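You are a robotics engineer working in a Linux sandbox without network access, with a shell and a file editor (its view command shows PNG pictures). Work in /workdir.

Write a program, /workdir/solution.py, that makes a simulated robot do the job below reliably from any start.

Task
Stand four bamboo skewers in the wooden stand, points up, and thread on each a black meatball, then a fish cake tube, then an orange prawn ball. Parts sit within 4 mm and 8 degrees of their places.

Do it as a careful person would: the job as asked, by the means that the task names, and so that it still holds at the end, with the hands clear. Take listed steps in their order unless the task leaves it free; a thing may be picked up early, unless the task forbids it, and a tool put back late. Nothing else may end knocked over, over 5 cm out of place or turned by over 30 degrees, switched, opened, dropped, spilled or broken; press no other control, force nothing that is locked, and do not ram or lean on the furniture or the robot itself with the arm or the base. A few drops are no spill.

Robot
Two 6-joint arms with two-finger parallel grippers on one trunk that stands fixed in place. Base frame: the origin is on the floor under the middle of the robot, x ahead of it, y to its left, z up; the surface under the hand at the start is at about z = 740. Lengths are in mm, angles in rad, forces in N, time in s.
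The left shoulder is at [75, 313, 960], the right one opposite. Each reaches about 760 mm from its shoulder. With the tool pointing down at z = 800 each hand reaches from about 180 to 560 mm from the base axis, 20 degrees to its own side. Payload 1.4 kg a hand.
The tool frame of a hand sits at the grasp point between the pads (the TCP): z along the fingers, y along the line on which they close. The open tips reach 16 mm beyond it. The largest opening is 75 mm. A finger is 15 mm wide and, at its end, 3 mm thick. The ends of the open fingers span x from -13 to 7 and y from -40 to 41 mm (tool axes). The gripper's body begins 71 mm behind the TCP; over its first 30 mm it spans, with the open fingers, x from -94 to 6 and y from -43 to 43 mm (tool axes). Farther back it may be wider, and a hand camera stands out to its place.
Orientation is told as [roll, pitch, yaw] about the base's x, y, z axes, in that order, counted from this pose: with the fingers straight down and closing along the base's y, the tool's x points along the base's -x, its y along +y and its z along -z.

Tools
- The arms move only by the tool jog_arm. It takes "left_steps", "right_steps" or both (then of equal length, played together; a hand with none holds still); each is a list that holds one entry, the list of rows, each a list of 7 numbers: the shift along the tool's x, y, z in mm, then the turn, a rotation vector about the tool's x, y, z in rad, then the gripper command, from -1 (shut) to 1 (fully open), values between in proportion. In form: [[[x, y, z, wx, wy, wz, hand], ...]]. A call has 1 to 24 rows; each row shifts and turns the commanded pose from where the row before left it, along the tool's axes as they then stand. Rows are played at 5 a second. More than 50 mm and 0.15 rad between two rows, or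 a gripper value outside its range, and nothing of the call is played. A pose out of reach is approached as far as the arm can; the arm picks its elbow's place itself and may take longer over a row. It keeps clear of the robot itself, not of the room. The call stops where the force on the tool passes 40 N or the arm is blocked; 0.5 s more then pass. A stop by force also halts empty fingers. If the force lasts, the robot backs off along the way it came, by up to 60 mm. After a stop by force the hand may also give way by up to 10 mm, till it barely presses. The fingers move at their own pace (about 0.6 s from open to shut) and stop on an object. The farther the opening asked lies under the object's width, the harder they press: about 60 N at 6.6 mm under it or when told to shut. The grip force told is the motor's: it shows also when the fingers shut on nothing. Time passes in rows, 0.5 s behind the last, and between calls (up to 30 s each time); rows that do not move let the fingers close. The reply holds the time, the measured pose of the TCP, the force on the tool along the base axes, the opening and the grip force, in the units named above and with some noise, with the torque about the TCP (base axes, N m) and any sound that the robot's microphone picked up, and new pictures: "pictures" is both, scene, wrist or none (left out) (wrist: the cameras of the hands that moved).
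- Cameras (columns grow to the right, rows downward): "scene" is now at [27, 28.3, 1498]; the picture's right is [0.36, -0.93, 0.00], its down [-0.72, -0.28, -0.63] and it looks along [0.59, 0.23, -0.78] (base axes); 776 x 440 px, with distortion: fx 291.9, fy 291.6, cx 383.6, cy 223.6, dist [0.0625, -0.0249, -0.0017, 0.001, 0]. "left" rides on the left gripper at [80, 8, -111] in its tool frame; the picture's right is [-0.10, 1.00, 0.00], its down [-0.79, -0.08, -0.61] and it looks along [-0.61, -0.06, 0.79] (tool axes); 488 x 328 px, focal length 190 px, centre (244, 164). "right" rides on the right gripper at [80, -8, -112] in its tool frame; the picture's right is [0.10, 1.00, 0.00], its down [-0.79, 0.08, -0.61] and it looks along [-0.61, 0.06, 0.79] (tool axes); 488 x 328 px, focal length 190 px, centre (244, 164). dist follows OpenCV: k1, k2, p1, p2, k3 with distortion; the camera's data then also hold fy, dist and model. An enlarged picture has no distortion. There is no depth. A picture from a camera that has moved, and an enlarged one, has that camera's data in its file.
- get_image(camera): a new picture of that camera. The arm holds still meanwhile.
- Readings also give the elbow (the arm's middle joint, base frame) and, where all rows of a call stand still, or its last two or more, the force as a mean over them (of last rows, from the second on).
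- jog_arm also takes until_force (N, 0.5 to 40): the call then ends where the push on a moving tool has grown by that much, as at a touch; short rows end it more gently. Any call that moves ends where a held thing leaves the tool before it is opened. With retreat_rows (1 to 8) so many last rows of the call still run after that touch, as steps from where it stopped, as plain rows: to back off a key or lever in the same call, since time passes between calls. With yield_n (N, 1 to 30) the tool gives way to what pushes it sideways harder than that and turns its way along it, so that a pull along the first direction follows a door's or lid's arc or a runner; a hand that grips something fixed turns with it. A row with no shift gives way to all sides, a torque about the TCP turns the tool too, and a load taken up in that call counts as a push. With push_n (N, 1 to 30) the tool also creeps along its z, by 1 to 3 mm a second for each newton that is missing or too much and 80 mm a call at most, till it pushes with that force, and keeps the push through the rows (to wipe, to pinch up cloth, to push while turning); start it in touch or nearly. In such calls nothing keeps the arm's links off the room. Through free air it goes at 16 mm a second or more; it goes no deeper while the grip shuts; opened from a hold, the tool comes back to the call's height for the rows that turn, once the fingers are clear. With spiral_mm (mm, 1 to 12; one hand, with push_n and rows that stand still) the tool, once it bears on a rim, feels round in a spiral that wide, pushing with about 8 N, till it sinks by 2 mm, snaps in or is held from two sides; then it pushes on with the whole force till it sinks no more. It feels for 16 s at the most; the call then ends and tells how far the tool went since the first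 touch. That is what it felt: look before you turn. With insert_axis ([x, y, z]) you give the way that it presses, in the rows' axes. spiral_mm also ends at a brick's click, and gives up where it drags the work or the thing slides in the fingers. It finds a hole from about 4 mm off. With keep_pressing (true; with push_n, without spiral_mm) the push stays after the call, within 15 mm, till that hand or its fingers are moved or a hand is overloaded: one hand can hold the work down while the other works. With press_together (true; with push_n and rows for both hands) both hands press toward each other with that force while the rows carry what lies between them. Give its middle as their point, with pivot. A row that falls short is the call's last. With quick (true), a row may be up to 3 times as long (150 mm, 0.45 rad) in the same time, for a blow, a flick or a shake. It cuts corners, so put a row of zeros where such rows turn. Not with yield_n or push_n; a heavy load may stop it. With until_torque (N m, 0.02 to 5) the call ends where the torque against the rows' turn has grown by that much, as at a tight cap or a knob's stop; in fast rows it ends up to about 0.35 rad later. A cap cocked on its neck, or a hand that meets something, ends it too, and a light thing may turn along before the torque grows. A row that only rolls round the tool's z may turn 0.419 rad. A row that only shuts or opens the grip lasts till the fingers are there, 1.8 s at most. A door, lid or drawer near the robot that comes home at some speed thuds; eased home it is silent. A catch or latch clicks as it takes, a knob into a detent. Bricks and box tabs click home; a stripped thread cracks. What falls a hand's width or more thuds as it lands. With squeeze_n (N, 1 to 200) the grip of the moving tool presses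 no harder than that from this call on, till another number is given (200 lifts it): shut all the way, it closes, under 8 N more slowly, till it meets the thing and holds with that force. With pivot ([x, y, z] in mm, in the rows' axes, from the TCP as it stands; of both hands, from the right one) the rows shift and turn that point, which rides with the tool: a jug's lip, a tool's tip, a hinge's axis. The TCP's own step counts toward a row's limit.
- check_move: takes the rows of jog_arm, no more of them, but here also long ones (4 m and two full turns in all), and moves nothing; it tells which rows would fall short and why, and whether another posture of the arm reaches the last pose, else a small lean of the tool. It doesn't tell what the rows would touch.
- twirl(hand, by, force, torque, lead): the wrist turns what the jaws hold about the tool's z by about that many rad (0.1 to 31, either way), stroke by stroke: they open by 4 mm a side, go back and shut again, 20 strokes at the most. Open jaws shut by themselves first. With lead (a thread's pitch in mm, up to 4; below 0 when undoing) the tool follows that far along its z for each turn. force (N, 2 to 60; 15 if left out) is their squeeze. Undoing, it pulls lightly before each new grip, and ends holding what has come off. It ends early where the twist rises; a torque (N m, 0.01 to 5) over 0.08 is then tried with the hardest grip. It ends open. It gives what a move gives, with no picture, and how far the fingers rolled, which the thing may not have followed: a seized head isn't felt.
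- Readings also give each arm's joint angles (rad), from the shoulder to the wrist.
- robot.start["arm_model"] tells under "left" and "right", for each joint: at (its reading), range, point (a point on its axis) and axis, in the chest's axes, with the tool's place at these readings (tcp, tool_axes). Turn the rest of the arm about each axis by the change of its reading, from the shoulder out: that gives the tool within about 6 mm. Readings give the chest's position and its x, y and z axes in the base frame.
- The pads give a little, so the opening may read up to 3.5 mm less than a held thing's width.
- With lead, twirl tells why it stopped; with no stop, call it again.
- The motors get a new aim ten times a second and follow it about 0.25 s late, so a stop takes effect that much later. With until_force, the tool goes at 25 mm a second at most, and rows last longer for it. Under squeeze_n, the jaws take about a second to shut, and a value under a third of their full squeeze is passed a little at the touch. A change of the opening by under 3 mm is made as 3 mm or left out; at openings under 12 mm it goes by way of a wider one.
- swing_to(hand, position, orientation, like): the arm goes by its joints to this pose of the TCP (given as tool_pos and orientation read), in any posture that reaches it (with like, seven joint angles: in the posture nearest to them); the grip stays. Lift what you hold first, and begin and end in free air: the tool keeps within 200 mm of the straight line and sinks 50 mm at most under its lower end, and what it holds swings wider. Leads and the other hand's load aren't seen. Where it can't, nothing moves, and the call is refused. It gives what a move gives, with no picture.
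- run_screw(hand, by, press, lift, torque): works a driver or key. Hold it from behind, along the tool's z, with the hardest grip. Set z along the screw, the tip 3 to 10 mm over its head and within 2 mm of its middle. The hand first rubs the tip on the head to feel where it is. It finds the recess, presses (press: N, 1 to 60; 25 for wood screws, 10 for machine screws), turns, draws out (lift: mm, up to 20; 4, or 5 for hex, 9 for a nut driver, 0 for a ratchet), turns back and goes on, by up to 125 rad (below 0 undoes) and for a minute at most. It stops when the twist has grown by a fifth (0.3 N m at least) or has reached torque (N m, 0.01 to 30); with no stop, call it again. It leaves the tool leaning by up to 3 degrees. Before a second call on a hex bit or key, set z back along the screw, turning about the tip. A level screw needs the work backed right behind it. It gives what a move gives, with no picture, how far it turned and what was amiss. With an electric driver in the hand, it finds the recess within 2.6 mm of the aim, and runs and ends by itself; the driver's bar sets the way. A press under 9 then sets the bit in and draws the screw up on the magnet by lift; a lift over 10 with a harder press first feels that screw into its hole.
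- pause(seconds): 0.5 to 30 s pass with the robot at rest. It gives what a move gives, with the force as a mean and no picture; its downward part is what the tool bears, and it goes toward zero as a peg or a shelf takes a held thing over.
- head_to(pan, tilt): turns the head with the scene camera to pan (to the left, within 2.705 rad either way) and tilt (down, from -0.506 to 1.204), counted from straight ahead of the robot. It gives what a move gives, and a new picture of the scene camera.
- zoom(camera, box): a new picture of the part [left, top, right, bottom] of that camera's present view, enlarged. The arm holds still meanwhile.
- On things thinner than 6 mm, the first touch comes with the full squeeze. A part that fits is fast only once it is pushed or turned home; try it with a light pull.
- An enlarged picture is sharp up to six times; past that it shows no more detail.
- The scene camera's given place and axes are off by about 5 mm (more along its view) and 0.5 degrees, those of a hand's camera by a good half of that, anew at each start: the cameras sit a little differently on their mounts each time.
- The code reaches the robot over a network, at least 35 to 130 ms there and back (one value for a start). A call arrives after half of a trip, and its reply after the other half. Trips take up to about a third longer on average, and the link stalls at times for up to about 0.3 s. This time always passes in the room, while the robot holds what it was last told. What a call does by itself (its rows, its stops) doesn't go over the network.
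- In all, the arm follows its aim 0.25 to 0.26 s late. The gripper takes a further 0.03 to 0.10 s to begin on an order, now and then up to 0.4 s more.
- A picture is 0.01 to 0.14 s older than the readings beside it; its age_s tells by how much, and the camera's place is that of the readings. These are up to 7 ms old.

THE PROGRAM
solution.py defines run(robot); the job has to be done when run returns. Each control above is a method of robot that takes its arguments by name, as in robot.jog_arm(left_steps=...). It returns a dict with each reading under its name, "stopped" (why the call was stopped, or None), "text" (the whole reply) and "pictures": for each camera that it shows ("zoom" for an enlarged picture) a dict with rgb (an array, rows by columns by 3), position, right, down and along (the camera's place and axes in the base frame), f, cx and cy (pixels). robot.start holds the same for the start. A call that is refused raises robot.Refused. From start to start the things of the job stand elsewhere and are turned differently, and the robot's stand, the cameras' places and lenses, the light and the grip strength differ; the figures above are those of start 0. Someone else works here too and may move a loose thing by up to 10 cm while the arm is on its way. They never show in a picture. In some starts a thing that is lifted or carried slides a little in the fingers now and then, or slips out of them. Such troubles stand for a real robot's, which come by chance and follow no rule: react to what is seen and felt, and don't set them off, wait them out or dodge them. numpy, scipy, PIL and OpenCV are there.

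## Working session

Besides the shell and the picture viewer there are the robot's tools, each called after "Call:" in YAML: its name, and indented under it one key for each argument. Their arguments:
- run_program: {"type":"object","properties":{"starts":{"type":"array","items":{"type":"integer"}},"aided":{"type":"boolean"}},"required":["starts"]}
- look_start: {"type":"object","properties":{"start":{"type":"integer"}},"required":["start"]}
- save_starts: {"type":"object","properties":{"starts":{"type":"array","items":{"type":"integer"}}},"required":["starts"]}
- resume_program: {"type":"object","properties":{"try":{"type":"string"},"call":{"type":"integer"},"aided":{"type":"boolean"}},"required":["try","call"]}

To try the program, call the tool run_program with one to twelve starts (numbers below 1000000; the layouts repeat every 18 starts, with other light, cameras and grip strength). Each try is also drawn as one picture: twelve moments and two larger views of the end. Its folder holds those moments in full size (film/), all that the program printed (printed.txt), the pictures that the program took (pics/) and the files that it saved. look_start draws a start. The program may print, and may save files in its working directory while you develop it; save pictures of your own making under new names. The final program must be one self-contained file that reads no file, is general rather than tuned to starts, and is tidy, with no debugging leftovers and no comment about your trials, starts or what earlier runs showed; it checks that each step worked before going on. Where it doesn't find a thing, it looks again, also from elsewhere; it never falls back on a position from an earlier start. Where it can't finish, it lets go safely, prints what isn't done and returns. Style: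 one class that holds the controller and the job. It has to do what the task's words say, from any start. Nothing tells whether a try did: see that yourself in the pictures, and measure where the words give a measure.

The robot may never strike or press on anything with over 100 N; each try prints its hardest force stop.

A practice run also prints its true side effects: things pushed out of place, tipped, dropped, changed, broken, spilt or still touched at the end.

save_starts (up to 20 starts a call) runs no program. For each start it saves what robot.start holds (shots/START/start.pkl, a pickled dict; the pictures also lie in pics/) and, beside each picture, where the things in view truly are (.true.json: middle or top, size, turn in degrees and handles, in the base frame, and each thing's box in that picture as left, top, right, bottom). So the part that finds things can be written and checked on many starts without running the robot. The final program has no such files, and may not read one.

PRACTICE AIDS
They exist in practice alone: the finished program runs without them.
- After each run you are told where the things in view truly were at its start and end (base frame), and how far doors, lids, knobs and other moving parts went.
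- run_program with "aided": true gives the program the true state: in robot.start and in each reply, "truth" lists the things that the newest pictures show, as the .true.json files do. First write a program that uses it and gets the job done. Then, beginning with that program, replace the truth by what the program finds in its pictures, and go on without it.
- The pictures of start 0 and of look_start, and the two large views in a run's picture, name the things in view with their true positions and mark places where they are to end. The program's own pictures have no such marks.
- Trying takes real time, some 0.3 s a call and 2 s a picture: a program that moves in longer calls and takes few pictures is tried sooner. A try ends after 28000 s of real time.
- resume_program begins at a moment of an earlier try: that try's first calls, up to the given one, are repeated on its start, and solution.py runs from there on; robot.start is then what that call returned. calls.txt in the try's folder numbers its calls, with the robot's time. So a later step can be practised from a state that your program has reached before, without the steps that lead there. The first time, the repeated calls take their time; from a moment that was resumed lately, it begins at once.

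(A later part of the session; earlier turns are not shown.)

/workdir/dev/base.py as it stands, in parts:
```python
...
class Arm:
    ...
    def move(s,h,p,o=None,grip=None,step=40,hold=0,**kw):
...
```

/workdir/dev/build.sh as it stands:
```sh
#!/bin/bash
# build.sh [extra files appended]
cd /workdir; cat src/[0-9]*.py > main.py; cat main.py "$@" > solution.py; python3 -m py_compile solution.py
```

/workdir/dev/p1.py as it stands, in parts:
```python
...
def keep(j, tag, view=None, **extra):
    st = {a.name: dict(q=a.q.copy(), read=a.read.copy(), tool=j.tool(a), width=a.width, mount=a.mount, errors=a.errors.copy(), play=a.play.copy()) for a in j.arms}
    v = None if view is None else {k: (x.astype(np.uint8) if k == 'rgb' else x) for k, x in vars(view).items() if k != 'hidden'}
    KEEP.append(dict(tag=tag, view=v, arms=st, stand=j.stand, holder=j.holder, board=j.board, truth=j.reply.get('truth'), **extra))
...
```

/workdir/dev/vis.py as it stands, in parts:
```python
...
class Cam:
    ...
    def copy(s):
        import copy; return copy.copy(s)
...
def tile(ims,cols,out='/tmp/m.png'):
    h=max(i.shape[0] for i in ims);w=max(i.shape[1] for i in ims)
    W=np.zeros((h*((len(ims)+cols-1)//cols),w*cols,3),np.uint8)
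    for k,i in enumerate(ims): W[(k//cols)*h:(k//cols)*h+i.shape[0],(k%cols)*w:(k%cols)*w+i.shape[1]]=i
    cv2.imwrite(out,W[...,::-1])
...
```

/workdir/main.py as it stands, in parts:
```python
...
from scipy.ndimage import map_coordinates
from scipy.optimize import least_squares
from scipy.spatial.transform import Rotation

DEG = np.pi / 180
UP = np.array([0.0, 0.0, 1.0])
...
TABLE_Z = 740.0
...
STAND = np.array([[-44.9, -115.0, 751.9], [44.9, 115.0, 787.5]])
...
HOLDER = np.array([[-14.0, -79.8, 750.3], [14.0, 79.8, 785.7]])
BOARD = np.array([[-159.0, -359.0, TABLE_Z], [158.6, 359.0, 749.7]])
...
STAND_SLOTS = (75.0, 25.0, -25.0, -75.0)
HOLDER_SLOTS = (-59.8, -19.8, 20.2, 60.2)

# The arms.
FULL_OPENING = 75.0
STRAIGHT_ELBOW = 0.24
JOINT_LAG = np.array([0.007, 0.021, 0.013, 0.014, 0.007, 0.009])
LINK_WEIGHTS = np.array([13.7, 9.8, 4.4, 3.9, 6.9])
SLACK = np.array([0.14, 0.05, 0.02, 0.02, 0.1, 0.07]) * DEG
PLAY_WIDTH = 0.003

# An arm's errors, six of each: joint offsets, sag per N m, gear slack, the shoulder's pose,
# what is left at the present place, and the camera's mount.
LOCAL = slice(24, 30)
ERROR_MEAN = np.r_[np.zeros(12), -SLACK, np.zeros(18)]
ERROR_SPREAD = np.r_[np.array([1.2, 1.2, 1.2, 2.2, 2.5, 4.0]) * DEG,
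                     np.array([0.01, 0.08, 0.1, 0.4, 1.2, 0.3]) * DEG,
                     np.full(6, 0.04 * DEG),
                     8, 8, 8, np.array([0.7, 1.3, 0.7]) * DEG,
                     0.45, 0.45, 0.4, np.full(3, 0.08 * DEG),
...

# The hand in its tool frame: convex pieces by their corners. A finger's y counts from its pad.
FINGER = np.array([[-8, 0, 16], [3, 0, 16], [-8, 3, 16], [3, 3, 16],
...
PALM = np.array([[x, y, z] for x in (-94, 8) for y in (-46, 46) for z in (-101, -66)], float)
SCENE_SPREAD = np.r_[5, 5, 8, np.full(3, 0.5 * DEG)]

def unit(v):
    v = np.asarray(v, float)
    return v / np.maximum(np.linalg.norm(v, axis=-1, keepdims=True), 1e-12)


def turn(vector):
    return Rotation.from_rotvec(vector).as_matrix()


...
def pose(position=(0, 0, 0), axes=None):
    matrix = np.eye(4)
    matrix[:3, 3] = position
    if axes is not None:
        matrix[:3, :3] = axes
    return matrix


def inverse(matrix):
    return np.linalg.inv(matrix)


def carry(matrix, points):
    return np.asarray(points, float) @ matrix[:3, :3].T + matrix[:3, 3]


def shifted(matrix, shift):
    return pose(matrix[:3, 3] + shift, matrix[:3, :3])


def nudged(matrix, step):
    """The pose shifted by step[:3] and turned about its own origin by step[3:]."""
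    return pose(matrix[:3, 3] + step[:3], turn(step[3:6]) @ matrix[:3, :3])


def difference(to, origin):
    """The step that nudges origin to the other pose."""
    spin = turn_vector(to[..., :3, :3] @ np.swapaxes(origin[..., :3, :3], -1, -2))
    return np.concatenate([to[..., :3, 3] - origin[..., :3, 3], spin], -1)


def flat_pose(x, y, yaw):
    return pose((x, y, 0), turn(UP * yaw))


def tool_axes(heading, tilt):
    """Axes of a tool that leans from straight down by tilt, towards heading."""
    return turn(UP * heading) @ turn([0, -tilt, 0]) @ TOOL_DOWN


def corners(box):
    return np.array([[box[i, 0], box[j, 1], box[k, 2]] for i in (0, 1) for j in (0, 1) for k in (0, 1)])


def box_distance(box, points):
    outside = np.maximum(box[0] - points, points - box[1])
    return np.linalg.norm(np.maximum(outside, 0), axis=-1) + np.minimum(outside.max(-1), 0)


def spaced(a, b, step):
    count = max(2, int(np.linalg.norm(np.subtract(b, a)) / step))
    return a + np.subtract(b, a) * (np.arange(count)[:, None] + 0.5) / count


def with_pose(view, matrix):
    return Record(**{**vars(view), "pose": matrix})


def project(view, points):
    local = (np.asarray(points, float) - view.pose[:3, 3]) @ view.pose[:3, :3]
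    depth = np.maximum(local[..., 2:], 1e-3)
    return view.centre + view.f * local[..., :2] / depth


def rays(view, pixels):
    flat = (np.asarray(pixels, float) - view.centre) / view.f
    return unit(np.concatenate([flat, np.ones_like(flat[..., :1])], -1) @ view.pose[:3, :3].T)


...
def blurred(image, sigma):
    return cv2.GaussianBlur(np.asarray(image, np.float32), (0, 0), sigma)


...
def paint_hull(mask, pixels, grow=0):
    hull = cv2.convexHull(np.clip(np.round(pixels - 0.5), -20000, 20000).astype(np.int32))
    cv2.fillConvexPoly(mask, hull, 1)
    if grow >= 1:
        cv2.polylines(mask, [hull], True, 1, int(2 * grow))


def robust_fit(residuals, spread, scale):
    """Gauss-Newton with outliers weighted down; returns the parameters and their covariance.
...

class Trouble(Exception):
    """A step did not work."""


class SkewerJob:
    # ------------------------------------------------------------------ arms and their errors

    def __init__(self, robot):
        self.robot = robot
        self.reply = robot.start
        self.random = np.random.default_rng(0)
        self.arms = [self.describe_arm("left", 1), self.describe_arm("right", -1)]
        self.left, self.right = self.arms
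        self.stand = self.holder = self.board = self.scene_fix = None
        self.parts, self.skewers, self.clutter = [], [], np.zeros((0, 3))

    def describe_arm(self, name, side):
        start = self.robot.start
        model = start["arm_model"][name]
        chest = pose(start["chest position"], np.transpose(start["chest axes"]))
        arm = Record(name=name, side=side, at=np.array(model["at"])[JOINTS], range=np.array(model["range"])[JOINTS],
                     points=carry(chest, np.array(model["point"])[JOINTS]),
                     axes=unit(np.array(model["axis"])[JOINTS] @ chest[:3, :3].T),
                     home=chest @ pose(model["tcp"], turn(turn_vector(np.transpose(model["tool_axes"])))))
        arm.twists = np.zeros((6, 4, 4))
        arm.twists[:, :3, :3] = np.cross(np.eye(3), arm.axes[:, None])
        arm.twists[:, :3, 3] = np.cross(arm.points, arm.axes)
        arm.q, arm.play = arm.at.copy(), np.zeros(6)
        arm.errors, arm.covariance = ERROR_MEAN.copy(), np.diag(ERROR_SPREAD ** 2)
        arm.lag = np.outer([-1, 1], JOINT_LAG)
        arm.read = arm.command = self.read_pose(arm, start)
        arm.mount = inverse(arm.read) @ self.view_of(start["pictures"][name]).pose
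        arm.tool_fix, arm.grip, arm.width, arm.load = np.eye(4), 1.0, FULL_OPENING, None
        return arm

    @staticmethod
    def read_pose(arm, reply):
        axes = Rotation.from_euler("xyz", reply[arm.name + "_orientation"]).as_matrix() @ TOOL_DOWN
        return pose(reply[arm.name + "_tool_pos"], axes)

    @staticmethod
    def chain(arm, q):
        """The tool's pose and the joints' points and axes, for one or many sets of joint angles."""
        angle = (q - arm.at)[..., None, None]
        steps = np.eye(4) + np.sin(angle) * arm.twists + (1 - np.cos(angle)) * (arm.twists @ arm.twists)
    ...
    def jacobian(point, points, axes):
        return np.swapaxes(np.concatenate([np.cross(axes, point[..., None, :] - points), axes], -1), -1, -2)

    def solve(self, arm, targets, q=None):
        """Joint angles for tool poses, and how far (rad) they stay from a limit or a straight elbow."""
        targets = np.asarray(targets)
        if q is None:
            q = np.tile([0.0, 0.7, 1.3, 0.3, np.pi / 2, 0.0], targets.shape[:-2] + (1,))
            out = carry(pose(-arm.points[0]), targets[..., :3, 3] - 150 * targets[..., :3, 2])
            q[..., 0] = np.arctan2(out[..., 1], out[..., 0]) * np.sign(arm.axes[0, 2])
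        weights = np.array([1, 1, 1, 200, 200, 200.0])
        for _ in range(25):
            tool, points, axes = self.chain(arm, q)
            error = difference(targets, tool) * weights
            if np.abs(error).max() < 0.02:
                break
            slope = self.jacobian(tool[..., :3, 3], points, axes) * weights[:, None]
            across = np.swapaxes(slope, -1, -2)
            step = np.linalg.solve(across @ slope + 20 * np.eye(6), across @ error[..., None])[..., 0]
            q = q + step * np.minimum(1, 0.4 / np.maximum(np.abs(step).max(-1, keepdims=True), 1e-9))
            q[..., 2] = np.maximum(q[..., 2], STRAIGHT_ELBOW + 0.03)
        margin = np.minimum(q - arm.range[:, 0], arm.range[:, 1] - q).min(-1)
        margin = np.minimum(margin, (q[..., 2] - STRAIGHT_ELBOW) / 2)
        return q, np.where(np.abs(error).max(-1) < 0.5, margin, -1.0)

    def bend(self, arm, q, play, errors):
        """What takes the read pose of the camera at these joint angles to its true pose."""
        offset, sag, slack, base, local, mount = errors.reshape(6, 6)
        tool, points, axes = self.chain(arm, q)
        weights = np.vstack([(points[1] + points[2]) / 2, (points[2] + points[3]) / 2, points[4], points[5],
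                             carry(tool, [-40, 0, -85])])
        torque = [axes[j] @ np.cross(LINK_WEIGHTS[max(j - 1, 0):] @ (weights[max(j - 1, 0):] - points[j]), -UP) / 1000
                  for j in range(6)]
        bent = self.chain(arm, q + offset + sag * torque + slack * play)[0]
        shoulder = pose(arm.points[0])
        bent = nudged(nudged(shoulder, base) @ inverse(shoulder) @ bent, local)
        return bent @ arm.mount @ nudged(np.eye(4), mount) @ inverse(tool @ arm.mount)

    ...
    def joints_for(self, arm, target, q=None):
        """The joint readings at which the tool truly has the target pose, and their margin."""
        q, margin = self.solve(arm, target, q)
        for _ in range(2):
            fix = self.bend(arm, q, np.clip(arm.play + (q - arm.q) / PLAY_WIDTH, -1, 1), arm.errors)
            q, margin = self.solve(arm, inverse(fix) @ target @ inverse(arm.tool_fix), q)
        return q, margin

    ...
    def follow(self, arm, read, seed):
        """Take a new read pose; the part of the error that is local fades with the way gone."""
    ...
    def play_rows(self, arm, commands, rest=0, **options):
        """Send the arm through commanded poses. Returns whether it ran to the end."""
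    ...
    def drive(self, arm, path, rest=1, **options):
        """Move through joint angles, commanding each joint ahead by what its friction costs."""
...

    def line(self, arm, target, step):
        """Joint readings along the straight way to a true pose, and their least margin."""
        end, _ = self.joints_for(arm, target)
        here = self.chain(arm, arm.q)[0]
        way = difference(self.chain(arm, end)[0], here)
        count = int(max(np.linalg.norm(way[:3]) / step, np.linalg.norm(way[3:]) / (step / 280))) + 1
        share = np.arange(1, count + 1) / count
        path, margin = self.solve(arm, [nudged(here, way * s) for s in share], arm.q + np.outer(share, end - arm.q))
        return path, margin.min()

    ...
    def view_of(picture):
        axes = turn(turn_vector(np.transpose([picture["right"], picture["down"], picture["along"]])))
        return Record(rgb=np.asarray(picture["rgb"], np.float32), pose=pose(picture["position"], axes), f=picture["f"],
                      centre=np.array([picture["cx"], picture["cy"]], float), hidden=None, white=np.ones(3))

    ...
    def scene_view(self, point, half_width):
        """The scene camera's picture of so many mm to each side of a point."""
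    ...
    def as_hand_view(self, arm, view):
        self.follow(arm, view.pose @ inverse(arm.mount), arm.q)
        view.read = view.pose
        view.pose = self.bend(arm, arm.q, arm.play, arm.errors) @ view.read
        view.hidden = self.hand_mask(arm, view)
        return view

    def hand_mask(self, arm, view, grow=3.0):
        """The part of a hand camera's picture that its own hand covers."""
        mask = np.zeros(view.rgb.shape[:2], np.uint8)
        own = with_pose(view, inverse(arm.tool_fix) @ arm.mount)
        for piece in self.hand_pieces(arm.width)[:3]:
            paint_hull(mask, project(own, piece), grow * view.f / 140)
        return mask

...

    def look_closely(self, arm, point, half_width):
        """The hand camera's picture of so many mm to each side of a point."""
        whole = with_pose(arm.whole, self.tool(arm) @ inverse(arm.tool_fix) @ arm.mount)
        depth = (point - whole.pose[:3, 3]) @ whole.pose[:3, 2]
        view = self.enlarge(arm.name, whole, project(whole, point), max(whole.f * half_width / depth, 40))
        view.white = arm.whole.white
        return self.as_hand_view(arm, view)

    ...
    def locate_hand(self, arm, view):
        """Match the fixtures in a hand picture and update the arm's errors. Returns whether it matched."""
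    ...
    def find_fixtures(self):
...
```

View /tmp/m.png

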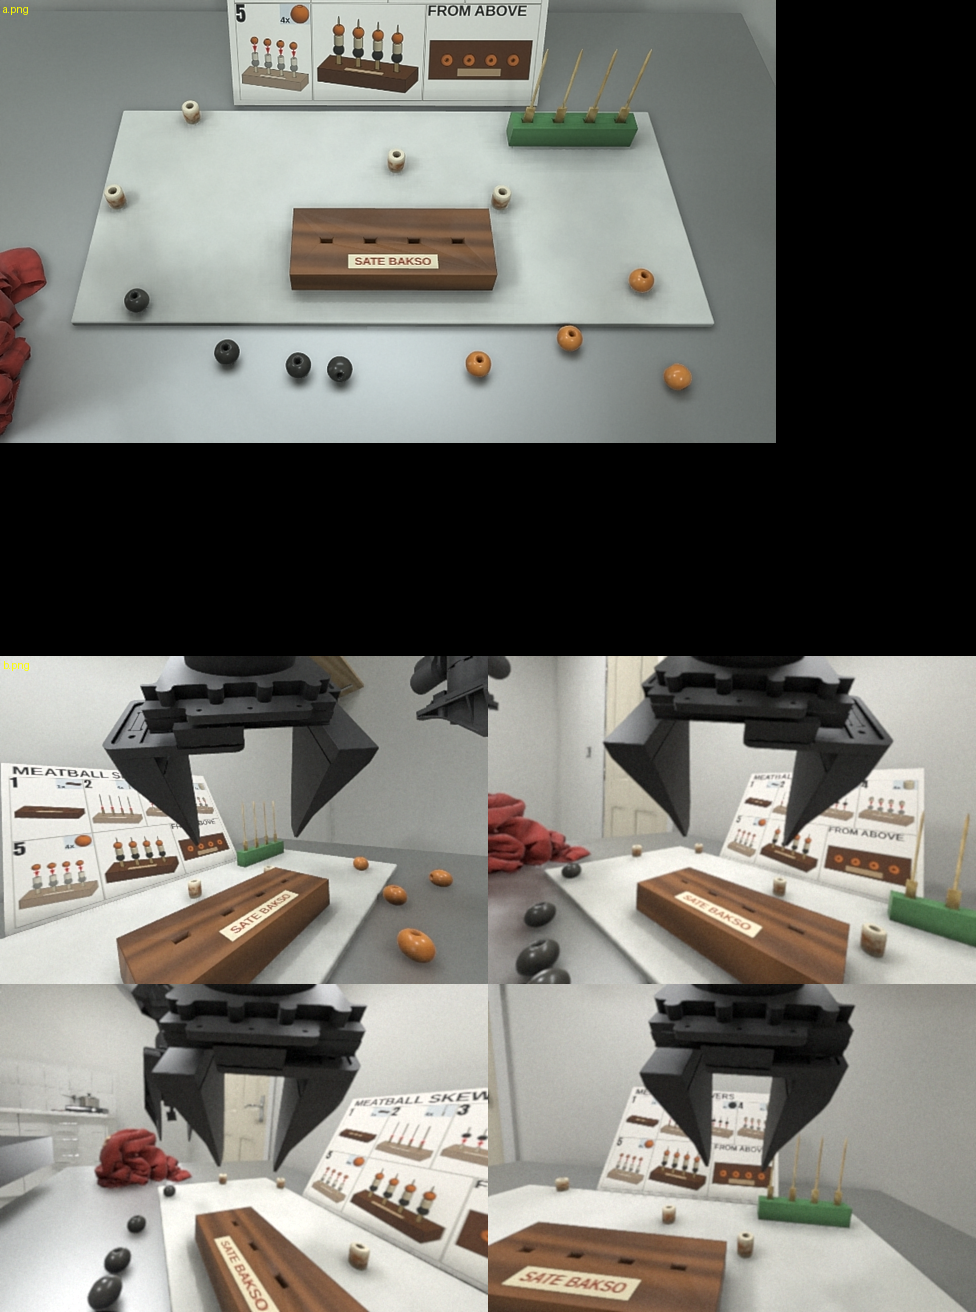

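```bash
cd /workdir && python3 - <<'E'
import re
s=open('src/00_head.py').read()
s=s.replace("from scipy.optimize import least_squares\n","from scipy.spatial.distance import cdist\n")
s=s.replace("HOLDER_SLOTS = (-59.8, -19.8, 20.2, 60.2)\n","""HOLDER_SLOTS = (-59.8, -19.8, 20.2, 60.2)
CARD = np.array([[180.0, -260.0, TABLE_Z], [300.0, 260.0, 1080.0]])

# A skewer, along its z from the foot: a flat paddle that is wide along y, then the round shaft.
FOOT_Z = 760.0
SHOULDER = 48.0
SKEWER_LENGTH = 148.0
SHAFT_RADIUS = 2.0
PADDLE = np.array([[-2.0, -5.5, 0.0], [2.0, 5.5, SHOULDER]])

# The food in the order of threading; the hole runs along the height.
MEATBALL = Record(name="meatball", radius=13.2, height=25.0, seat=12.5, ball=True)
TUBE = Record(name="fish cake tube", radius=10.8, height=26.0, seat=38.0, ball=False)
PRAWN = Record(name="prawn ball", radius=13.2, height=25.0, seat=63.5, ball=True)
KINDS = (MEATBALL, TUBE, PRAWN)
FOOD_SQUEEZE = 4.0
SKEWER_SQUEEZE = 15.0
""")
open('src/00_head.py','w').write(s)
s=open('src/01_const.py').read()
i=s.index("# The hand in its tool frame")
s=s[:i]+'''SCENE_SPREAD = np.r_[5, 5, 8, np.full(3, 0.5 * DEG)]
MOUNT_SPREAD = np.r_[4, 4, 4, np.full(3, 0.3 * DEG)]

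# The hand in its tool frame. A finger is told by rows of z, front x, back x and thickness.
FINGER = np.array([[15.5, -6, 5, 2.4], [-12, -31, 6, 6.5], [-32, -50, 7, 14.5], [-43, -62, 7.5, 19],
                   [-52, -90, 8, 23], [-66, -94, 8, 24]])
FINGERTIP = np.array([4.3, 1.6, 14.9])
PALM = np.array([[-94.0, -46.0, -92.0], [8.0, 46.0, -63.0]])
GRASP = np.array([-1.0, 0.0, 7.5])
'''
open('src/01_const.py','w').write(s)

s=open('src/10_geom.py').read()
s=s.replace('''def nudged(matrix, step):
    """The pose shifted by step[:3] and turned about its own origin by step[3:]."""
    return pose(matrix[:3, 3] + step[:3], turn(step[3:6]) @ matrix[:3, :3])
''','''def nudged(matrix, step):
    """The pose shifted by step[:3] and turned about its own origin by step[3:]."""
    return pose(matrix[..., :3, 3] + step[..., :3], turn(step[..., 3:6]) @ matrix[..., :3, :3])
''')
s=s.replace('''    matrix = np.eye(4)
    matrix[:3, 3] = position
    if axes is not None:
        matrix[:3, :3] = axes
    return matrix
''','''    axes = np.eye(3) if axes is None else np.asarray(axes)
    matrix = np.tile(np.eye(4), np.broadcast_shapes(np.shape(position)[:-1], axes.shape[:-2]) + (1, 1))
    matrix[..., :3, 3], matrix[..., :3, :3] = position, axes
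    return matrix
''')
s=s.replace('''    return np.asarray(points, float) @ matrix[:3, :3].T + matrix[:3, 3]
''','''    """Points carried by a pose, or by each of many."""
    points = np.asarray(points, float)
    origin = matrix[..., None, :3, 3] if points.ndim > 1 else matrix[..., :3, 3]
    return points @ np.swapaxes(matrix[..., :3, :3], -1, -2) + origin
''')
s=s.replace("return pose(matrix[:3, 3] + shift, matrix[:3, :3])","return pose(matrix[..., :3, 3] + shift, matrix[..., :3, :3])")
s=s.replace('''def corners(box):''','''def gripping(point, axes):
    """The pose of a tool with these axes that has the point between its pads."""
    return pose(point - axes @ GRASP, axes)


def bearing(vector):
    return np.arctan2(vector[..., 1], vector[..., 0])


def angle_between(a, b):
    return np.arccos(np.clip(np.sum(unit(a) * unit(b), -1), -1, 1))


def between(start, end, step):
    """Poses on the straight way from one pose to another, at most step mm apart."""
    way = difference(end, start)
    count = int(max(np.linalg.norm(way[:3]), 280 * np.linalg.norm(way[3:])) / step) + 1
    return nudged(start, np.outer(np.arange(1, count + 1) / count, way))


def spheres(points, radius):
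    points = np.reshape(points, (-1, 3))
    return np.c_[points, np.broadcast_to(radius, len(points))]


def corners(box):''')
open('src/10_geom.py','w').write(s)

s=open('src/20_arm.py').read()
s=s.replace('''class Trouble(Exception):
    """A step did not work."""


class SkewerJob:
''','''class SkewerJob:
    """The controller and the job. A step that doesn't work raises RuntimeError."""

''')
s=s.replace("Trouble(","RuntimeError(")
s=s.replace("np.zeros((0, 3))","np.zeros((0, 4))")
i=s.index("        weights = np.vstack([(points[1]");k=s.index("        bent = self.chain(arm, q + offset")
s=s[:i]+'''        hand = carry(tool, [-40, 0, -85])[..., None, :]
        masses = np.concatenate([(points[..., 1:3, :] + points[..., 2:4, :]) / 2, points[..., 4:, :], hand], -2)
        borne = np.triu(np.ones((6, 5)), -1) * LINK_WEIGHTS
        levers = borne @ masses - borne.sum(1)[:, None] * points
        torque = np.sum(axes * np.cross(levers, -UP), -1) / 1000
'''+s[k:]
s=s.replace('''            out = carry(pose(-arm.points[0]), targets[..., :3, 3] - 150 * targets[..., :3, 2])
            q[..., 0] = np.arctan2(out[..., 1], out[..., 0]) * np.sign(arm.axes[0, 2])
''','''            q[..., 0] = bearing(carry(targets, [-45, 0, -185]) - arm.points[0]) * np.sign(arm.axes[0, 2])
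''')
i=s.index("    def line(self");
s=s[:i]+'''    def move(self, arm, q, **options):
        if not self.drive(arm, q, **options):
            raise RuntimeError(f"the {arm.name} arm was stopped: {self.reply['stopped']}")

    def glide(self, arm, target, step=12.0, **options):
        """Move the tool straight to a true pose, step mm a row."""
        path = between(self.tool(arm), target, step)
        q, margin = self.joints_for(arm, path, np.tile(arm.q, (len(path), 1)))
        if margin.min() < 0.005:
            raise RuntimeError(f"the {arm.name} hand can't reach {np.round(target[:3, 3])}")
        self.move(arm, q, **options)

    def settle(self, arm, point, goal, allowed, tries=5):
        """Bring a point of the tool to the goal, within so many mm ahead, sideways and up.

        As few and as light joints as possible make the steps, since the heavy ones stick and slip.
        """
        for attempt in range(tries + 1):
            tool = self.tool(arm)
            side = unit(tool[:3, 1] * [1, 1, 0])
            frame = np.array([np.cross(side, UP), side, UP]) / np.reshape(allowed, (3, 1))
            error = frame @ (goal - carry(tool, point))
            if np.abs(error).max() <= 1 or attempt == tries:
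                return np.abs(error).max()
            _, points, axes = self.chain(arm, arm.q)
            slope = frame @ self.jacobian(carry(arm.read, point), points, axes)[:3]
            for joints in ([3], [4], [3, 4], [2, 3, 4], [1, 3, 4], [0, 1, 2, 3]):
                step = np.zeros(6)
                step[joints] = np.linalg.lstsq(slope[:, joints], error, rcond=None)[0]
                if np.abs(error - slope @ step).max() < 0.6 and np.abs(step).max() < 0.025:
                    break
            self.move(arm, [arm.q + step])

    def set_opening(self, arm, opening, **options):
        arm.grip = float(np.clip(2 * opening / FULL_OPENING - 1, -1, 1))
        self.play_rows(arm, [], 1, **options)

'''
open('src/20_arm.py','w').write(s)

s=open('src/30_see.py').read()
s=s.replace("Trouble(","RuntimeError(")
s=s.replace("        self.follow(arm, view.pose @ inverse(arm.mount), arm.q)\n        view.read = view.pose\n","        view.read = arm.read @ arm.mount\n")
i=s.index("        for piece in self.hand_pieces");k=s.index("    def look_closely")
s=s[:i]+'''        rings = [[[x, y + arm.width / 2, z] for x in (front, back) for y in (0, thick)] for z, front, back, thick in FINGER]
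        pieces = [np.multiply(a + b, [1, side, 1]) for a, b in zip(rings, rings[1:]) for side in (-1, 1)]
        for piece in pieces + [corners(PALM)]:
            paint_hull(mask, project(own, piece), grow * view.f / 140)
        return mask

    def look(self, arm):
        """Take the hand camera's whole picture and learn from it where the hand is."""
        self.play_rows(arm, [], 1, pictures="wrist")
        arm.whole = self.as_hand_view(arm, self.view_of(self.reply["pictures"][arm.name]))
        return self.locate_hand(arm, arm.whole)

'''+s[k:]
s=s.replace("def hand_mask(self, arm, view, grow=3.0):","def hand_mask(self, arm, view):").replace("grow * view.f / 140","arm.blur * view.f / 140")
s=s.replace('''    @staticmethod
    def white_of(view):''','''    def find_fingertips(self, arm):
        """Where the hand truly sits before its camera, from the open fingers' tips, or None."""
        view = self.look_closely(arm, self.tool(arm)[:3, 3], 58)
        own = with_pose(view, arm.mount)
        light = blurred(view.rgb[..., 1], 0.7)
        tips = (FINGERTIP + [0, arm.width / 2, 0]) * [[1, -1, 1], [1, 1, 1]]
        ray = rays(own, np.stack(np.indices(light.shape)[::-1], -1) + 0.5)
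        on_back = arm.mount[:3, 3] + ray * (FINGERTIP[0] - arm.mount[0, 3]) / ray[..., :1]
        found = []
        for tip in tips:
            near = (np.abs(on_back - tip) < [1, 14, 22]).all(-1)
            dark, bright = np.percentile(light[near], [3, 70])
            labels = cv2.connectedComponents((near & (light < (dark + bright) / 2)).astype(np.uint8))[1]
            counts = np.bincount(labels[near & (on_back[..., 2] < tip[2] - 18)], minlength=2)
            finger = labels == 1 + counts[1:].argmax()
            end = finger & (on_back[..., 2] > on_back[finger, 2].max(initial=0) - 3)
            if bright < 2 * dark or not end.any() or not 1.5 < np.ptp(on_back[end, 1]) < 5:
                return None
            found.append(np.argwhere(end).mean(0)[::-1] + 0.5)
        base = pose(FINGERTIP * [1, 0, 1])

        def errors(x):
            return (project(own, carry(nudged(base, x) @ inverse(base), tips)) - found).ravel() / 0.3

        step = robust_fit(errors, np.diag(MOUNT_SPREAD), 1e3)[0]
        return nudged(base, step) @ inverse(base) if np.abs(step / MOUNT_SPREAD).max() < 4 else None

    @staticmethod
    def white_of(view):''')
open('src/30_see.py','w').write(s)
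s=open('src/20_arm.py').read()
s=s.replace("        return arm\n","        arm.blur = 6.0\n        return arm\n",1)
open('src/20_arm.py','w').write(s)
E
cat > src/25_plan.py <<'E'
    # ------------------------------------------------------------------ finding a free way

    @staticmethod
    def hand_spheres(arm, opening):
        """Spheres that fill the fingers, the palm, the motor and the camera, in the tool frame."""
        rows = []
        for z in np.arange(14.3, -62, -4.5):
            front, back, thick = (np.interp(-z, -FINGER[:, 0], FINGER[:, k]) for k in (1, 2, 3))
            xs = np.linspace(front + thick / 2, back - thick / 2, int((back - front) / max(4.5, thick / 2)) + 1)
            rows += [[x, side * (opening + thick) / 2, z, thick / 2] for x in xs for side in (-1, 1)]
        lens = carry(inverse(arm.tool_fix) @ arm.mount, [0, 0, -11])
        return np.vstack([rows, spheres(np.mgrid[-82:-4:6j, -32:32:5j, -78:-77].T, 16),
                          spheres(spaced(np.array([-45, 0, -90]), [-45, 0, -190], 20), 33),
                          spheres([-80, 0, -100], 18), spheres(spaced(np.array([-20, 0, -121]), lens, 7), 6),
                          spheres(lens, 16)])

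    @staticmethod
    def thing_spheres(thing):
        """Spheres that fill a skewer or a piece of food, in its own frame."""
        if thing.kind is None:
            heights = np.arange(2, SKEWER_LENGTH, 5.0)
            return spheres(np.outer(heights, UP), np.where(heights < SHOULDER, 5.0, SHAFT_RADIUS))
        if thing.kind.ball:
            return spheres(np.zeros(3), thing.kind.radius)
        return spheres(np.outer([-5.0, 0.0, 5.0], UP), thing.kind.radius + 1.5)

    def arm_spheres(self, arm, tools, q, opening):
        """Middles and radii of spheres that fill the hand, its load and the forearm at many poses."""
        hand = self.hand_spheres(arm, opening)
        if arm.load is not None:
            load = self.thing_spheres(arm.load)
            hand = np.vstack([hand, spheres(carry(arm.hold, load[:, :3]), load[:, 3])])
        joints = self.chain(arm, q)[1]
        links = [joints[:, a] + (joints[:, a + 1] - joints[:, a]) * share
                 for a, count in ((2, 10), (3, 3), (4, 2)) for share in np.arange(count) / count]
        middles = np.concatenate([carry(tools, hand[:, :3]), np.stack(links, 1)], 1)
        return middles, np.r_[hand[:, 3], np.full(len(links), 46.0)]

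    def obstacles(self, arm, things):
        """Spheres for these things, the clutter on the table and the other arm."""
        other = self.other(arm)
        middles, radii = self.arm_spheres(other, self.tool(other)[None], other.q[None], other.width)
        found = [self.clutter, spheres(middles[0, ::-4], radii[::-4] + 20)]
        for thing in things:
            own = self.thing_spheres(thing)
            found.append(spheres(carry(thing.pose, own[:, :3]), own[:, 3]))
        return np.vstack(found)

    def other(self, arm):
        return self.right if arm is self.left else self.left

    def things(self, *but):
        """What stands on the table, without these."""
        left_out = [id(thing) for thing in (*but, self.left.load, self.right.load)]
        return [thing for thing in self.skewers + self.parts if id(thing) not in left_out]

    def room(self, arm, tools, q, opening, things, floor=0.0):
        """The arm's least distance to anything at each pose. It may come close to the floor level."""
        middles, radii = self.arm_spheres(arm, tools, q, opening)
        gaps = middles[..., 2] - TABLE_Z + 7 * (floor >= TABLE_Z)
        if self.stand is not None:
            for box, place in ((STAND, self.stand), (HOLDER, self.holder), (BOARD, self.board), (CARD, self.board)):
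                gaps = np.minimum(gaps, box_distance(box, carry(inverse(place), middles.reshape(-1, 3))).reshape(gaps.shape)
                                  + 7 * (floor >= box[1, 2]))
        gaps, obstacles = (gaps - radii).min(1), self.obstacles(arm, things)
        for index, points in enumerate(middles):
            near = obstacles[box_distance(np.array([points.min(0), points.max(0)]), obstacles[:, :3]) - obstacles[:, 3] < 80]
            gaps[index] = (cdist(points, near[:, :3]) - radii[:, None] - near[:, 3]).min(initial=gaps[index])
        return gaps

    def detour(self, arm, start, end, attempt):
        """Poses to pass on the way: none, then ever higher and nearer to the shoulder, then by chance."""
        if attempt == 0:
            return []
        height = min(start[2, 3], end[2, 3]) + 25 * attempt if attempt < 12 else self.random.uniform(840, 1080)
        passes = []
        for end_pose in (start, end):
            out = (end_pose[:3, 3] - arm.points[0]) * [1, 1, 0]
            rise = max(height - end_pose[2, 3], 0)
            back = np.clip(np.linalg.norm(out) - 480, 0, 0.5 * rise)
            passes.append(shifted(end_pose, rise * UP - back * unit(out)))
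        if attempt >= 12:
            passes.insert(1, shifted(nudged(passes[0], difference(passes[1], passes[0]) / 2), self.random.normal(0, [70, 70, 25])))
            passes = [shifted(passed, self.random.normal(0, [15, 15, 0])) for passed in passes]
        return passes

    def travel(self, arm, target, keep=15.0):
        """Move to a true pose by a way that keeps clear of everything that is known."""
        start = self.tool(arm)
        for attempt in range(90):
            stops = [start, *self.detour(arm, start, target, attempt), target]
            legs = [between(a, b, 22) for a, b in zip(stops, stops[1:]) if np.abs(a - b).max() > 1e-6]
            path = np.concatenate([start[None]] + legs)
            q, margin = self.joints_for(arm, path)
            if margin[1:].min() < min(0.02, margin[0], margin[-1]) - 0.005 or margin[-1] < 0 or np.abs(np.diff(q, axis=0)).max() > 0.4:
                continue
            room = self.room(arm, path, q, arm.width, self.things())
            ends = [room[k] - 1 + 0.2 * np.linalg.norm(path[:, :3, 3] - path[k, :3, 3], axis=1) for k in (0, -1)]
            if np.all(room >= np.minimum(keep, np.minimum(*ends))):
                return self.move(arm, q[1:])
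        raise RuntimeError(f"the {arm.name} arm finds no free way to {np.round(target[:3, 3])}")

    def rate(self, arm, visits, opening, things, floor=0.0):
        """How good each row of tool poses is in reach and room; below 0 where it can't be done."""
        visits = np.asarray(visits)
        q, margin = self.joints_for(arm, visits.reshape(-1, 4, 4))
        margin = margin.reshape(visits.shape[:2]).min(1)
        able = np.flatnonzero(margin > 0.03)
        score = np.full(len(visits), -1.0)
        if len(able):
            q = q.reshape(visits.shape[:2] + (6,))[able]
            room = self.room(arm, visits[able].reshape(-1, 4, 4), q.reshape(-1, 6), opening, things, floor)
            room = room.reshape(len(able), -1).min(1)
            value = np.minimum(room / 10, 1) + 0.5 * np.minimum(margin[able] / 0.2, 1) + 0.1 * np.sin(q[:, 0, 4])
            score[able] = np.where(room > 2.5, value, -1.0)
        return score

E
dev/build.sh; cat > /tmp/t10.py <<'E'
import sys; sys.path.insert(0,'/workdir'); sys.path.insert(0,'/workdir/dev')
from main import *
import pickle,time
np.set_printoptions(precision=2,suppress=True,linewidth=220)
K=pickle.load(open('/workdir/runs/007_start16/keep.pkl','rb'))
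class R: start=pickle.load(open('/workdir/shots/16/start.pkl','rb'))
j=SkewerJob(R())
for h,i in (('left',8),('right',22),('left',9),('right',23)):
    a=getattr(j,h);a.mount=K[i]['arms'][h]['mount'];a.width=K[i]['arms'][h]['width']
    v=Record(**K[i]['view']);v.rgb=v.rgb.astype(np.float32)
    j.look_closely=lambda *x:v
    t=time.time();f=j.find_fingertips(a);print(h,None if f is None else difference(f,np.eye(4))*[1,1,1,57.3,57.3,57.3],time.time()-t)
    s=K[i]['arms'][h];a.q=s['q'];a.read=s['read'];a.errors=s['errors'];a.play=s['play'];print(difference(j.tool(a),s['tool']))
j.stand,j.holder,j.board=K[1]['stand'],K[1]['holder'],K[1]['board']
P=np.array([[gripping(np.array([555,-177,763+dz]),tool_axes(h*DEG,t*DEG)) for dz in(0,45)] for t in range(20,56,5) for h in range(-50,71,10)])
t=time.time();sc=j.rate(j.right,P,40,[],750);print(time.time()-t,len(j.hand_spheres(j.right,40)));print(sc.reshape(8,-1))
E
python3 /tmp/t10.py
```

```text
left [-2.38 -3.04  0.32 -0.07 -0.    0.12] 0.030936241149902344
[0. 0. 0. 0. 0. 0.]
right None 0.02611374855041504
[0. 0. 0. 0. 0. 0.]
left [-2.61 -3.02  0.74 -0.05 -0.    0.07] 0.027515649795532227
[0. 0. 0. 0. 0. 0.]
right [ 0.53 -1.47 -2.11 -0.15 -0.    0.24] 0.0277101993560791
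[0. 0. 0. 0. 0. 0.]
0.04865741729736328 310
[[ 1.59  1.6   1.6   1.6   1.6   1.6   1.57  1.23  0.97  0.87  1.08  1.23  1.3 ]
 [ 1.59  1.59  1.59  1.6   1.6   1.6   1.28  0.95 -1.   -1.    1.07  1.27  1.35]
 [ 1.59  1.59  1.59  1.59  1.6   1.33  0.99 -1.   -1.   -1.    1.09  1.31  1.38]
 [ 1.58  1.59  1.59  1.59  1.4   0.99 -1.   -1.   -1.   -1.    1.1   1.32  1.46]
 [-1.   -1.    0.98  1.5   1.03 -1.   -1.   -1.   -1.   -1.    1.15  1.37  1.49]
 [-1.   -1.   -1.    1.1  -1.   -1.   -1.   -1.   -1.   -1.    1.18  1.41  1.51]
 [-1.   -1.   -1.   -1.   -1.   -1.   -1.   -1.   -1.    0.87  1.22  1.48  1.55]
 [-1.   -1.   -1.   -1.   -1.   -1.   -1.   -1.   -1.    0.89  1.07  1.06  1.05]]
```

```bash
cd /workdir && cat > dev/p2.py <<'E'

import pickle, copy, traceback
np.set_printoptions(precision=2, suppress=True, linewidth=200)
KEEP = []
def keep(j, tag, view=None, **extra):
    st = {a.name: dict(q=a.q.copy(), read=a.read.copy(), tool=j.tool(a), width=a.width, mount=a.mount, errors=a.errors.copy(), play=a.play.copy(), fix=a.tool_fix) for a in j.arms}
    v = None if view is None else {k: (x.astype(np.uint8) if k == 'rgb' else x) for k, x in vars(view).items()}
    KEEP.append(dict(tag=tag, view=v, arms=st, stand=j.stand, holder=j.holder, board=j.board, truth=j.robot.truth, W=getattr(j, 'W', None), **extra))
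class Spy:
    def __init__(s, r): s.r = r; s.start = r.start; s.truth = []
    def __getattr__(s, n):
        def f(**k):
            out = getattr(s.r, n)(**k)
            if out.get('truth') and out.get('pictures'): s.truth = out['truth']
            return out
        return f
def aim(p, h, t): return pose(p, tool_axes(h * DEG, t * DEG))
def show(j, arm, T, tag):
    e = difference(j.tool(arm), T)
    print(tag, arm.name, 'err', e[:3], e[3:] / DEG, 'F', j.reply[arm.name + '_wrist_force'], 't', j.reply['clock'], j.reply['stopped'], 'w', arm.width, j.reply[arm.name + '_finger_force'])
def look(j, arm, tag):
    a = j.tool(arm); ok = j.look(arm); e = difference(j.tool(arm), a)
    print('   look', tag, ok, e[:3], e[3:] / DEG); keep(j, tag, arm.whole); return ok
def close(j, arm, p, w, tag, **k):
    v = j.look_closely(arm, np.array(p, float), w); keep(j, tag, v, hand=arm.name, point=np.array(p), **k); return v
def true(j, name, near):
    c = [t for t in j.robot.truth if name in t['name']]
    t = min(c, key=lambda t: np.linalg.norm(carry(j.W, t['centre']) - near))
    p = carry(j.W, t['centre']); print('      truth', name, p - near, t['tilt'], t['yaw'], t['centre'])
    return p
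def settle(j, arm, point, goal, allowed):
    c = j.reply['clock']; r = j.settle(arm, point, goal, allowed); print('   settle %.2f in %.1fs' % (r, j.reply['clock'] - c), carry(j.tool(arm), point) - goal)
def run(robot):
    j = SkewerJob(Spy(robot))
    try: probe(j)
    except Exception: traceback.print_exc()
    finally: pickle.dump(KEEP, open('keep.pkl', 'wb'))
def probe(j):
    L, R = j.left, j.right
    for a in j.arms: j.travel(a, aim([250, 470 * a.side, 1000], 28 * a.side, 0))
    j.find_fixtures()
    S = j.stand[:3, 3]
    v = j.scene_view(S + [50, 0, 750], 480); keep(j, 'wide', v)
    T = j.robot.truth
    y0 = max(t['centre'][1] for t in T if 'skewer' in t['name'] and 'bamboo' in t['name']) + 180
    j.W = j.stand @ inverse(flat_pose(477, y0, 0))
    for t in T:
        for k in KINDS:
            if k.name in t['name']:
                j.parts.append(Record(kind=k, pose=pose(carry(j.W, t['centre'])), tilt=t['tilt']))
                keep(j, 'scenepart', j.scene_view(j.parts[-1].pose[:3, 3], 100), point=j.parts[-1].pose[:3, 3])
    j.skewers = [Record(kind=None, pose=j.holder @ pose([0, y, FOOT_Z])) for y in HOLDER_SLOTS]
    watch = {}
    for a in j.arms:
        h0 = bearing(S - a.points[0]) / DEG
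        for dh, t, back, z in ((0, 15, 110, 960), (0, 40, 130, 900), (-20 * a.side, 25, 90, 900), (25 * a.side, 30, 90, 890), (0, 48, 70, 880), (0, 10, 100, 870)):
            h = h0 + dh
            j.travel(a, aim([S[0] - back * np.cos(h * DEG), S[1] - back * np.sin(h * DEG), z], h, t))
            look(j, a, 'cal')
            f = j.find_fingertips(a); print('   tips', None if f is None else difference(f, np.eye(4))[:3])
            if f is not None: fix = f
        a.tool_fix = fix; a.blur = 1.5
        h = -55 * a.side
        watch[a.name] = aim([S[0] - 265 * np.cos(h * DEG), S[1] - 265 * np.sin(h * DEG), 985], h, 45)
        j.travel(a, watch[a.name]); look(j, a, 'watch')
    arm, obs = R, L
    for sk, y in list(zip(j.skewers, STAND_SLOTS))[:4]:
        slot = j.stand @ pose([0, y, FOOT_Z]); g = np.array([0, 0, 88.0])
        opts = [(h, t) for t in range(30, 56, 5) for h in range(-10, 51, 5)]
        def visits(h, t):
            A = tool_axes(h * DEG, t * DEG); fwd = turn(UP * h * DEG)[:, 0]
            p, q = carry(sk.pose, g), carry(slot, g)
            return [gripping(x, A) for x in (p - 45 * fwd, p, p + 42 * UP, q + 42 * UP, q, q - 40 * fwd)]
        sc = j.rate(arm, [visits(*o) for o in opts], 16, j.things(sk)); h, t = opts[int(sc.argmax())]; V = visits(h, t)
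        print('SKEWER', h, t, sc.max())
        j.set_opening(arm, 16); j.travel(arm, V[0]); show(j, arm, V[0], 'pre'); look(j, arm, 'skpre')
        close(j, arm, carry(sk.pose, [0, 0, 60]), 75, 'skprez', thing=sk.pose)
        j.glide(arm, V[1]); show(j, arm, V[1], 'at'); look(j, arm, 'skat')
        settle(j, arm, GRASP, carry(sk.pose, g), (2, 0.35, 2))
        close(j, arm, carry(sk.pose, [0, 0, 70]), 60, 'skatz', thing=sk.pose)
        j.set_opening(arm, 0, squeeze_n=SKEWER_SQUEEZE); show(j, arm, V[1], 'shut')
        arm.load, arm.hold = sk, inverse(j.tool(arm)) @ sk.pose
        close(j, arm, carry(sk.pose, [0, 0, 70]), 60, 'skshutz', thing=sk.pose); true(j, 'bamboo', carry(sk.pose, [0, 0, 74]))
        j.glide(arm, V[2], 7); show(j, arm, V[2], 'lifted')
        hover = shifted(slot, 38 * UP) @ inverse(arm.hold)
        j.travel(arm, shifted(hover, 15 * UP)); j.glide(arm, hover, 7); show(j, arm, hover, 'hover'); look(j, arm, 'skhover'); look(j, obs, 'obs')
        P = j.tool(arm) @ arm.hold
        close(j, arm, carry(P, [0, 0, 35]), 75, 'skhoverz', thing=P); close(j, obs, carry(P, [0, 0, 35]), 90, 'skobsz', thing=P)
        c = true(j, 'bamboo', carry(P, [0, 0, 74]))
        settle(j, arm, arm.hold[:3, 3], slot[:3, 3] + 38 * UP, (0.7, 0.7, 2.5))
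        for z in (27, 15, 3):
            Tz = shifted(slot, z * UP) @ inverse(arm.hold); j.glide(arm, Tz, 4); show(j, arm, Tz, 'down'); print('      foot', (j.tool(arm) @ arm.hold)[:3, 3] - slot[:3, 3])
        P = j.tool(arm) @ arm.hold
        close(j, obs, carry(P, [0, 0, 55]), 90, 'skinz', thing=P); true(j, 'bamboo', carry(slot, [0, 0, 74]))
        j.set_opening(arm, 16); arm.load = None; sk.pose = slot
        j.glide(arm, V[5]); look(j, arm, 'skdone'); close(j, arm, carry(slot, [0, 0, 75]), 95, 'skdonez', thing=slot); close(j, obs, carry(slot, [0, 0, 85]), 110, 'skdoneobs', thing=slot)
        sk.mid = true(j, 'bamboo', carry(slot, [0, 0, 74]))
    j.travel(R, watch['right']); look(j, R, 'watch')
    keep(j, 'sceneskewers', j.scene_view(S + 850 * UP, 130))
    for kind in KINDS:
        arm = R if kind is PRAWN else L; obs = j.other(arm)
        j.travel(obs, shifted(watch[obs.name], UP)); look(j, obs, 'watch')
        todo = [p for p in j.parts if p.kind is kind and p.tilt < 5]
        for sk in j.skewers[:2]:
            tip = carry(sk.pose, [0, 0, 148]); best = None
            for part in todo:
                c = part.pose[:3, 3]
                for t in range(20, 56, 5):
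                    hs = bearing(c - arm.points[0]) + np.arange(-60, 61, 12) * DEG; ht = bearing(tip - arm.points[0]) + np.arange(-48, 49, 12) * DEG
                    A = [[gripping(c + d, tool_axes(h, t * DEG)) for d in (0 * UP, 45 * UP - 15 * turn(UP * h)[:, 0])] for h in hs]
                    B = [[gripping(tip + d * UP, tool_axes(h, t * DEG)) for d in (35, -40)] for h in ht]
                    a = j.rate(arm, A, 39, j.things(part), c[2] - 12); b = j.rate(arm, B, 35, j.things(part, sk))
                    if min(a.max(), b.max()) > 0 and (best is None or a.max() + b.max() > best[0]): best = a.max() + b.max(), part, A[a.argmax()], B[b.argmax()], t, hs[a.argmax()] / DEG, ht[b.argmax()] / DEG
                if best: break
            if best is None: print('none'); continue
            _, part, A, B = best[:4]; todo = [p for p in todo if p is not part]; c = part.pose[:3, 3].copy(); print('PART', kind.name, c, best[0], best[4:])
            j.set_opening(arm, 39); j.travel(arm, A[1]); show(j, arm, A[1], 'pre'); look(j, arm, 'pre'); close(j, arm, c, 30, 'prez', kind=kind.name)
            j.glide(arm, A[0]); show(j, arm, A[0], 'at'); look(j, arm, 'at'); settle(j, arm, GRASP, c, (1.2, 0.4, 1.2)); close(j, arm, c, 30, 'atz', kind=kind.name)
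            j.set_opening(arm, 0, squeeze_n=FOOD_SQUEEZE); show(j, arm, A[0], 'shut'); close(j, arm, c, 30, 'shutz', kind=kind.name); true(j, kind.name, c)
            arm.load, arm.hold = part, inverse(j.tool(arm)) @ part.pose
            j.glide(arm, A[1]); show(j, arm, A[1], 'lifted')
            tip = 2 * sk.mid - sk.pose[:3, 3]; tip[2] = 908
            H = lambda d: pose(tip + d * UP - B[0][:3, :3] @ arm.hold[:3, 3], B[0][:3, :3])
            j.travel(arm, H(38)); j.glide(arm, H(24), 7); show(j, arm, H(24), 'hover'); look(j, arm, 'hover'); look(j, obs, 'obs')
            P = (j.tool(arm) @ arm.hold)[:3, 3]
            close(j, arm, P - 20 * UP, 52, 'hoverz', kind=kind.name, centre=P, thing=sk.pose); close(j, obs, P - 20 * UP, 60, 'obsz', kind=kind.name, centre=P, thing=sk.pose)
            true(j, kind.name, P)
            settle(j, arm, arm.hold[:3, 3], tip + 22 * UP, (0.7, 0.7, 2.5))
            for d in (10, -2, -18, -34 if kind is PRAWN else -42):
                j.glide(arm, H(d), 4); show(j, arm, H(d), 'down'); print('      part', (j.tool(arm) @ arm.hold)[:3, 3] - tip)
            P = (j.tool(arm) @ arm.hold)[:3, 3]
            close(j, arm, P, 52, 'onz', kind=kind.name, centre=P, thing=sk.pose); true(j, kind.name, P)
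            j.set_opening(arm, 35); arm.load = None; part.pose = sk.pose @ pose([0, 0, SHOULDER + kind.seat])
            j.glide(arm, H(25)); close(j, obs, carry(sk.pose, [0, 0, 85]), 110, 'doneobs', thing=sk.pose, kind=kind.name); true(j, kind.name, part.pose[:3, 3])
            sk.mid = true(j, 'bamboo', carry(sk.pose, [0, 0, 74]))
    j.travel(R, watch['right'])
    keep(j, 'sceneend', j.scene_view(S + 850 * UP, 130))
E
dev/build.sh dev/p2.py
```

```text
(no output)
```

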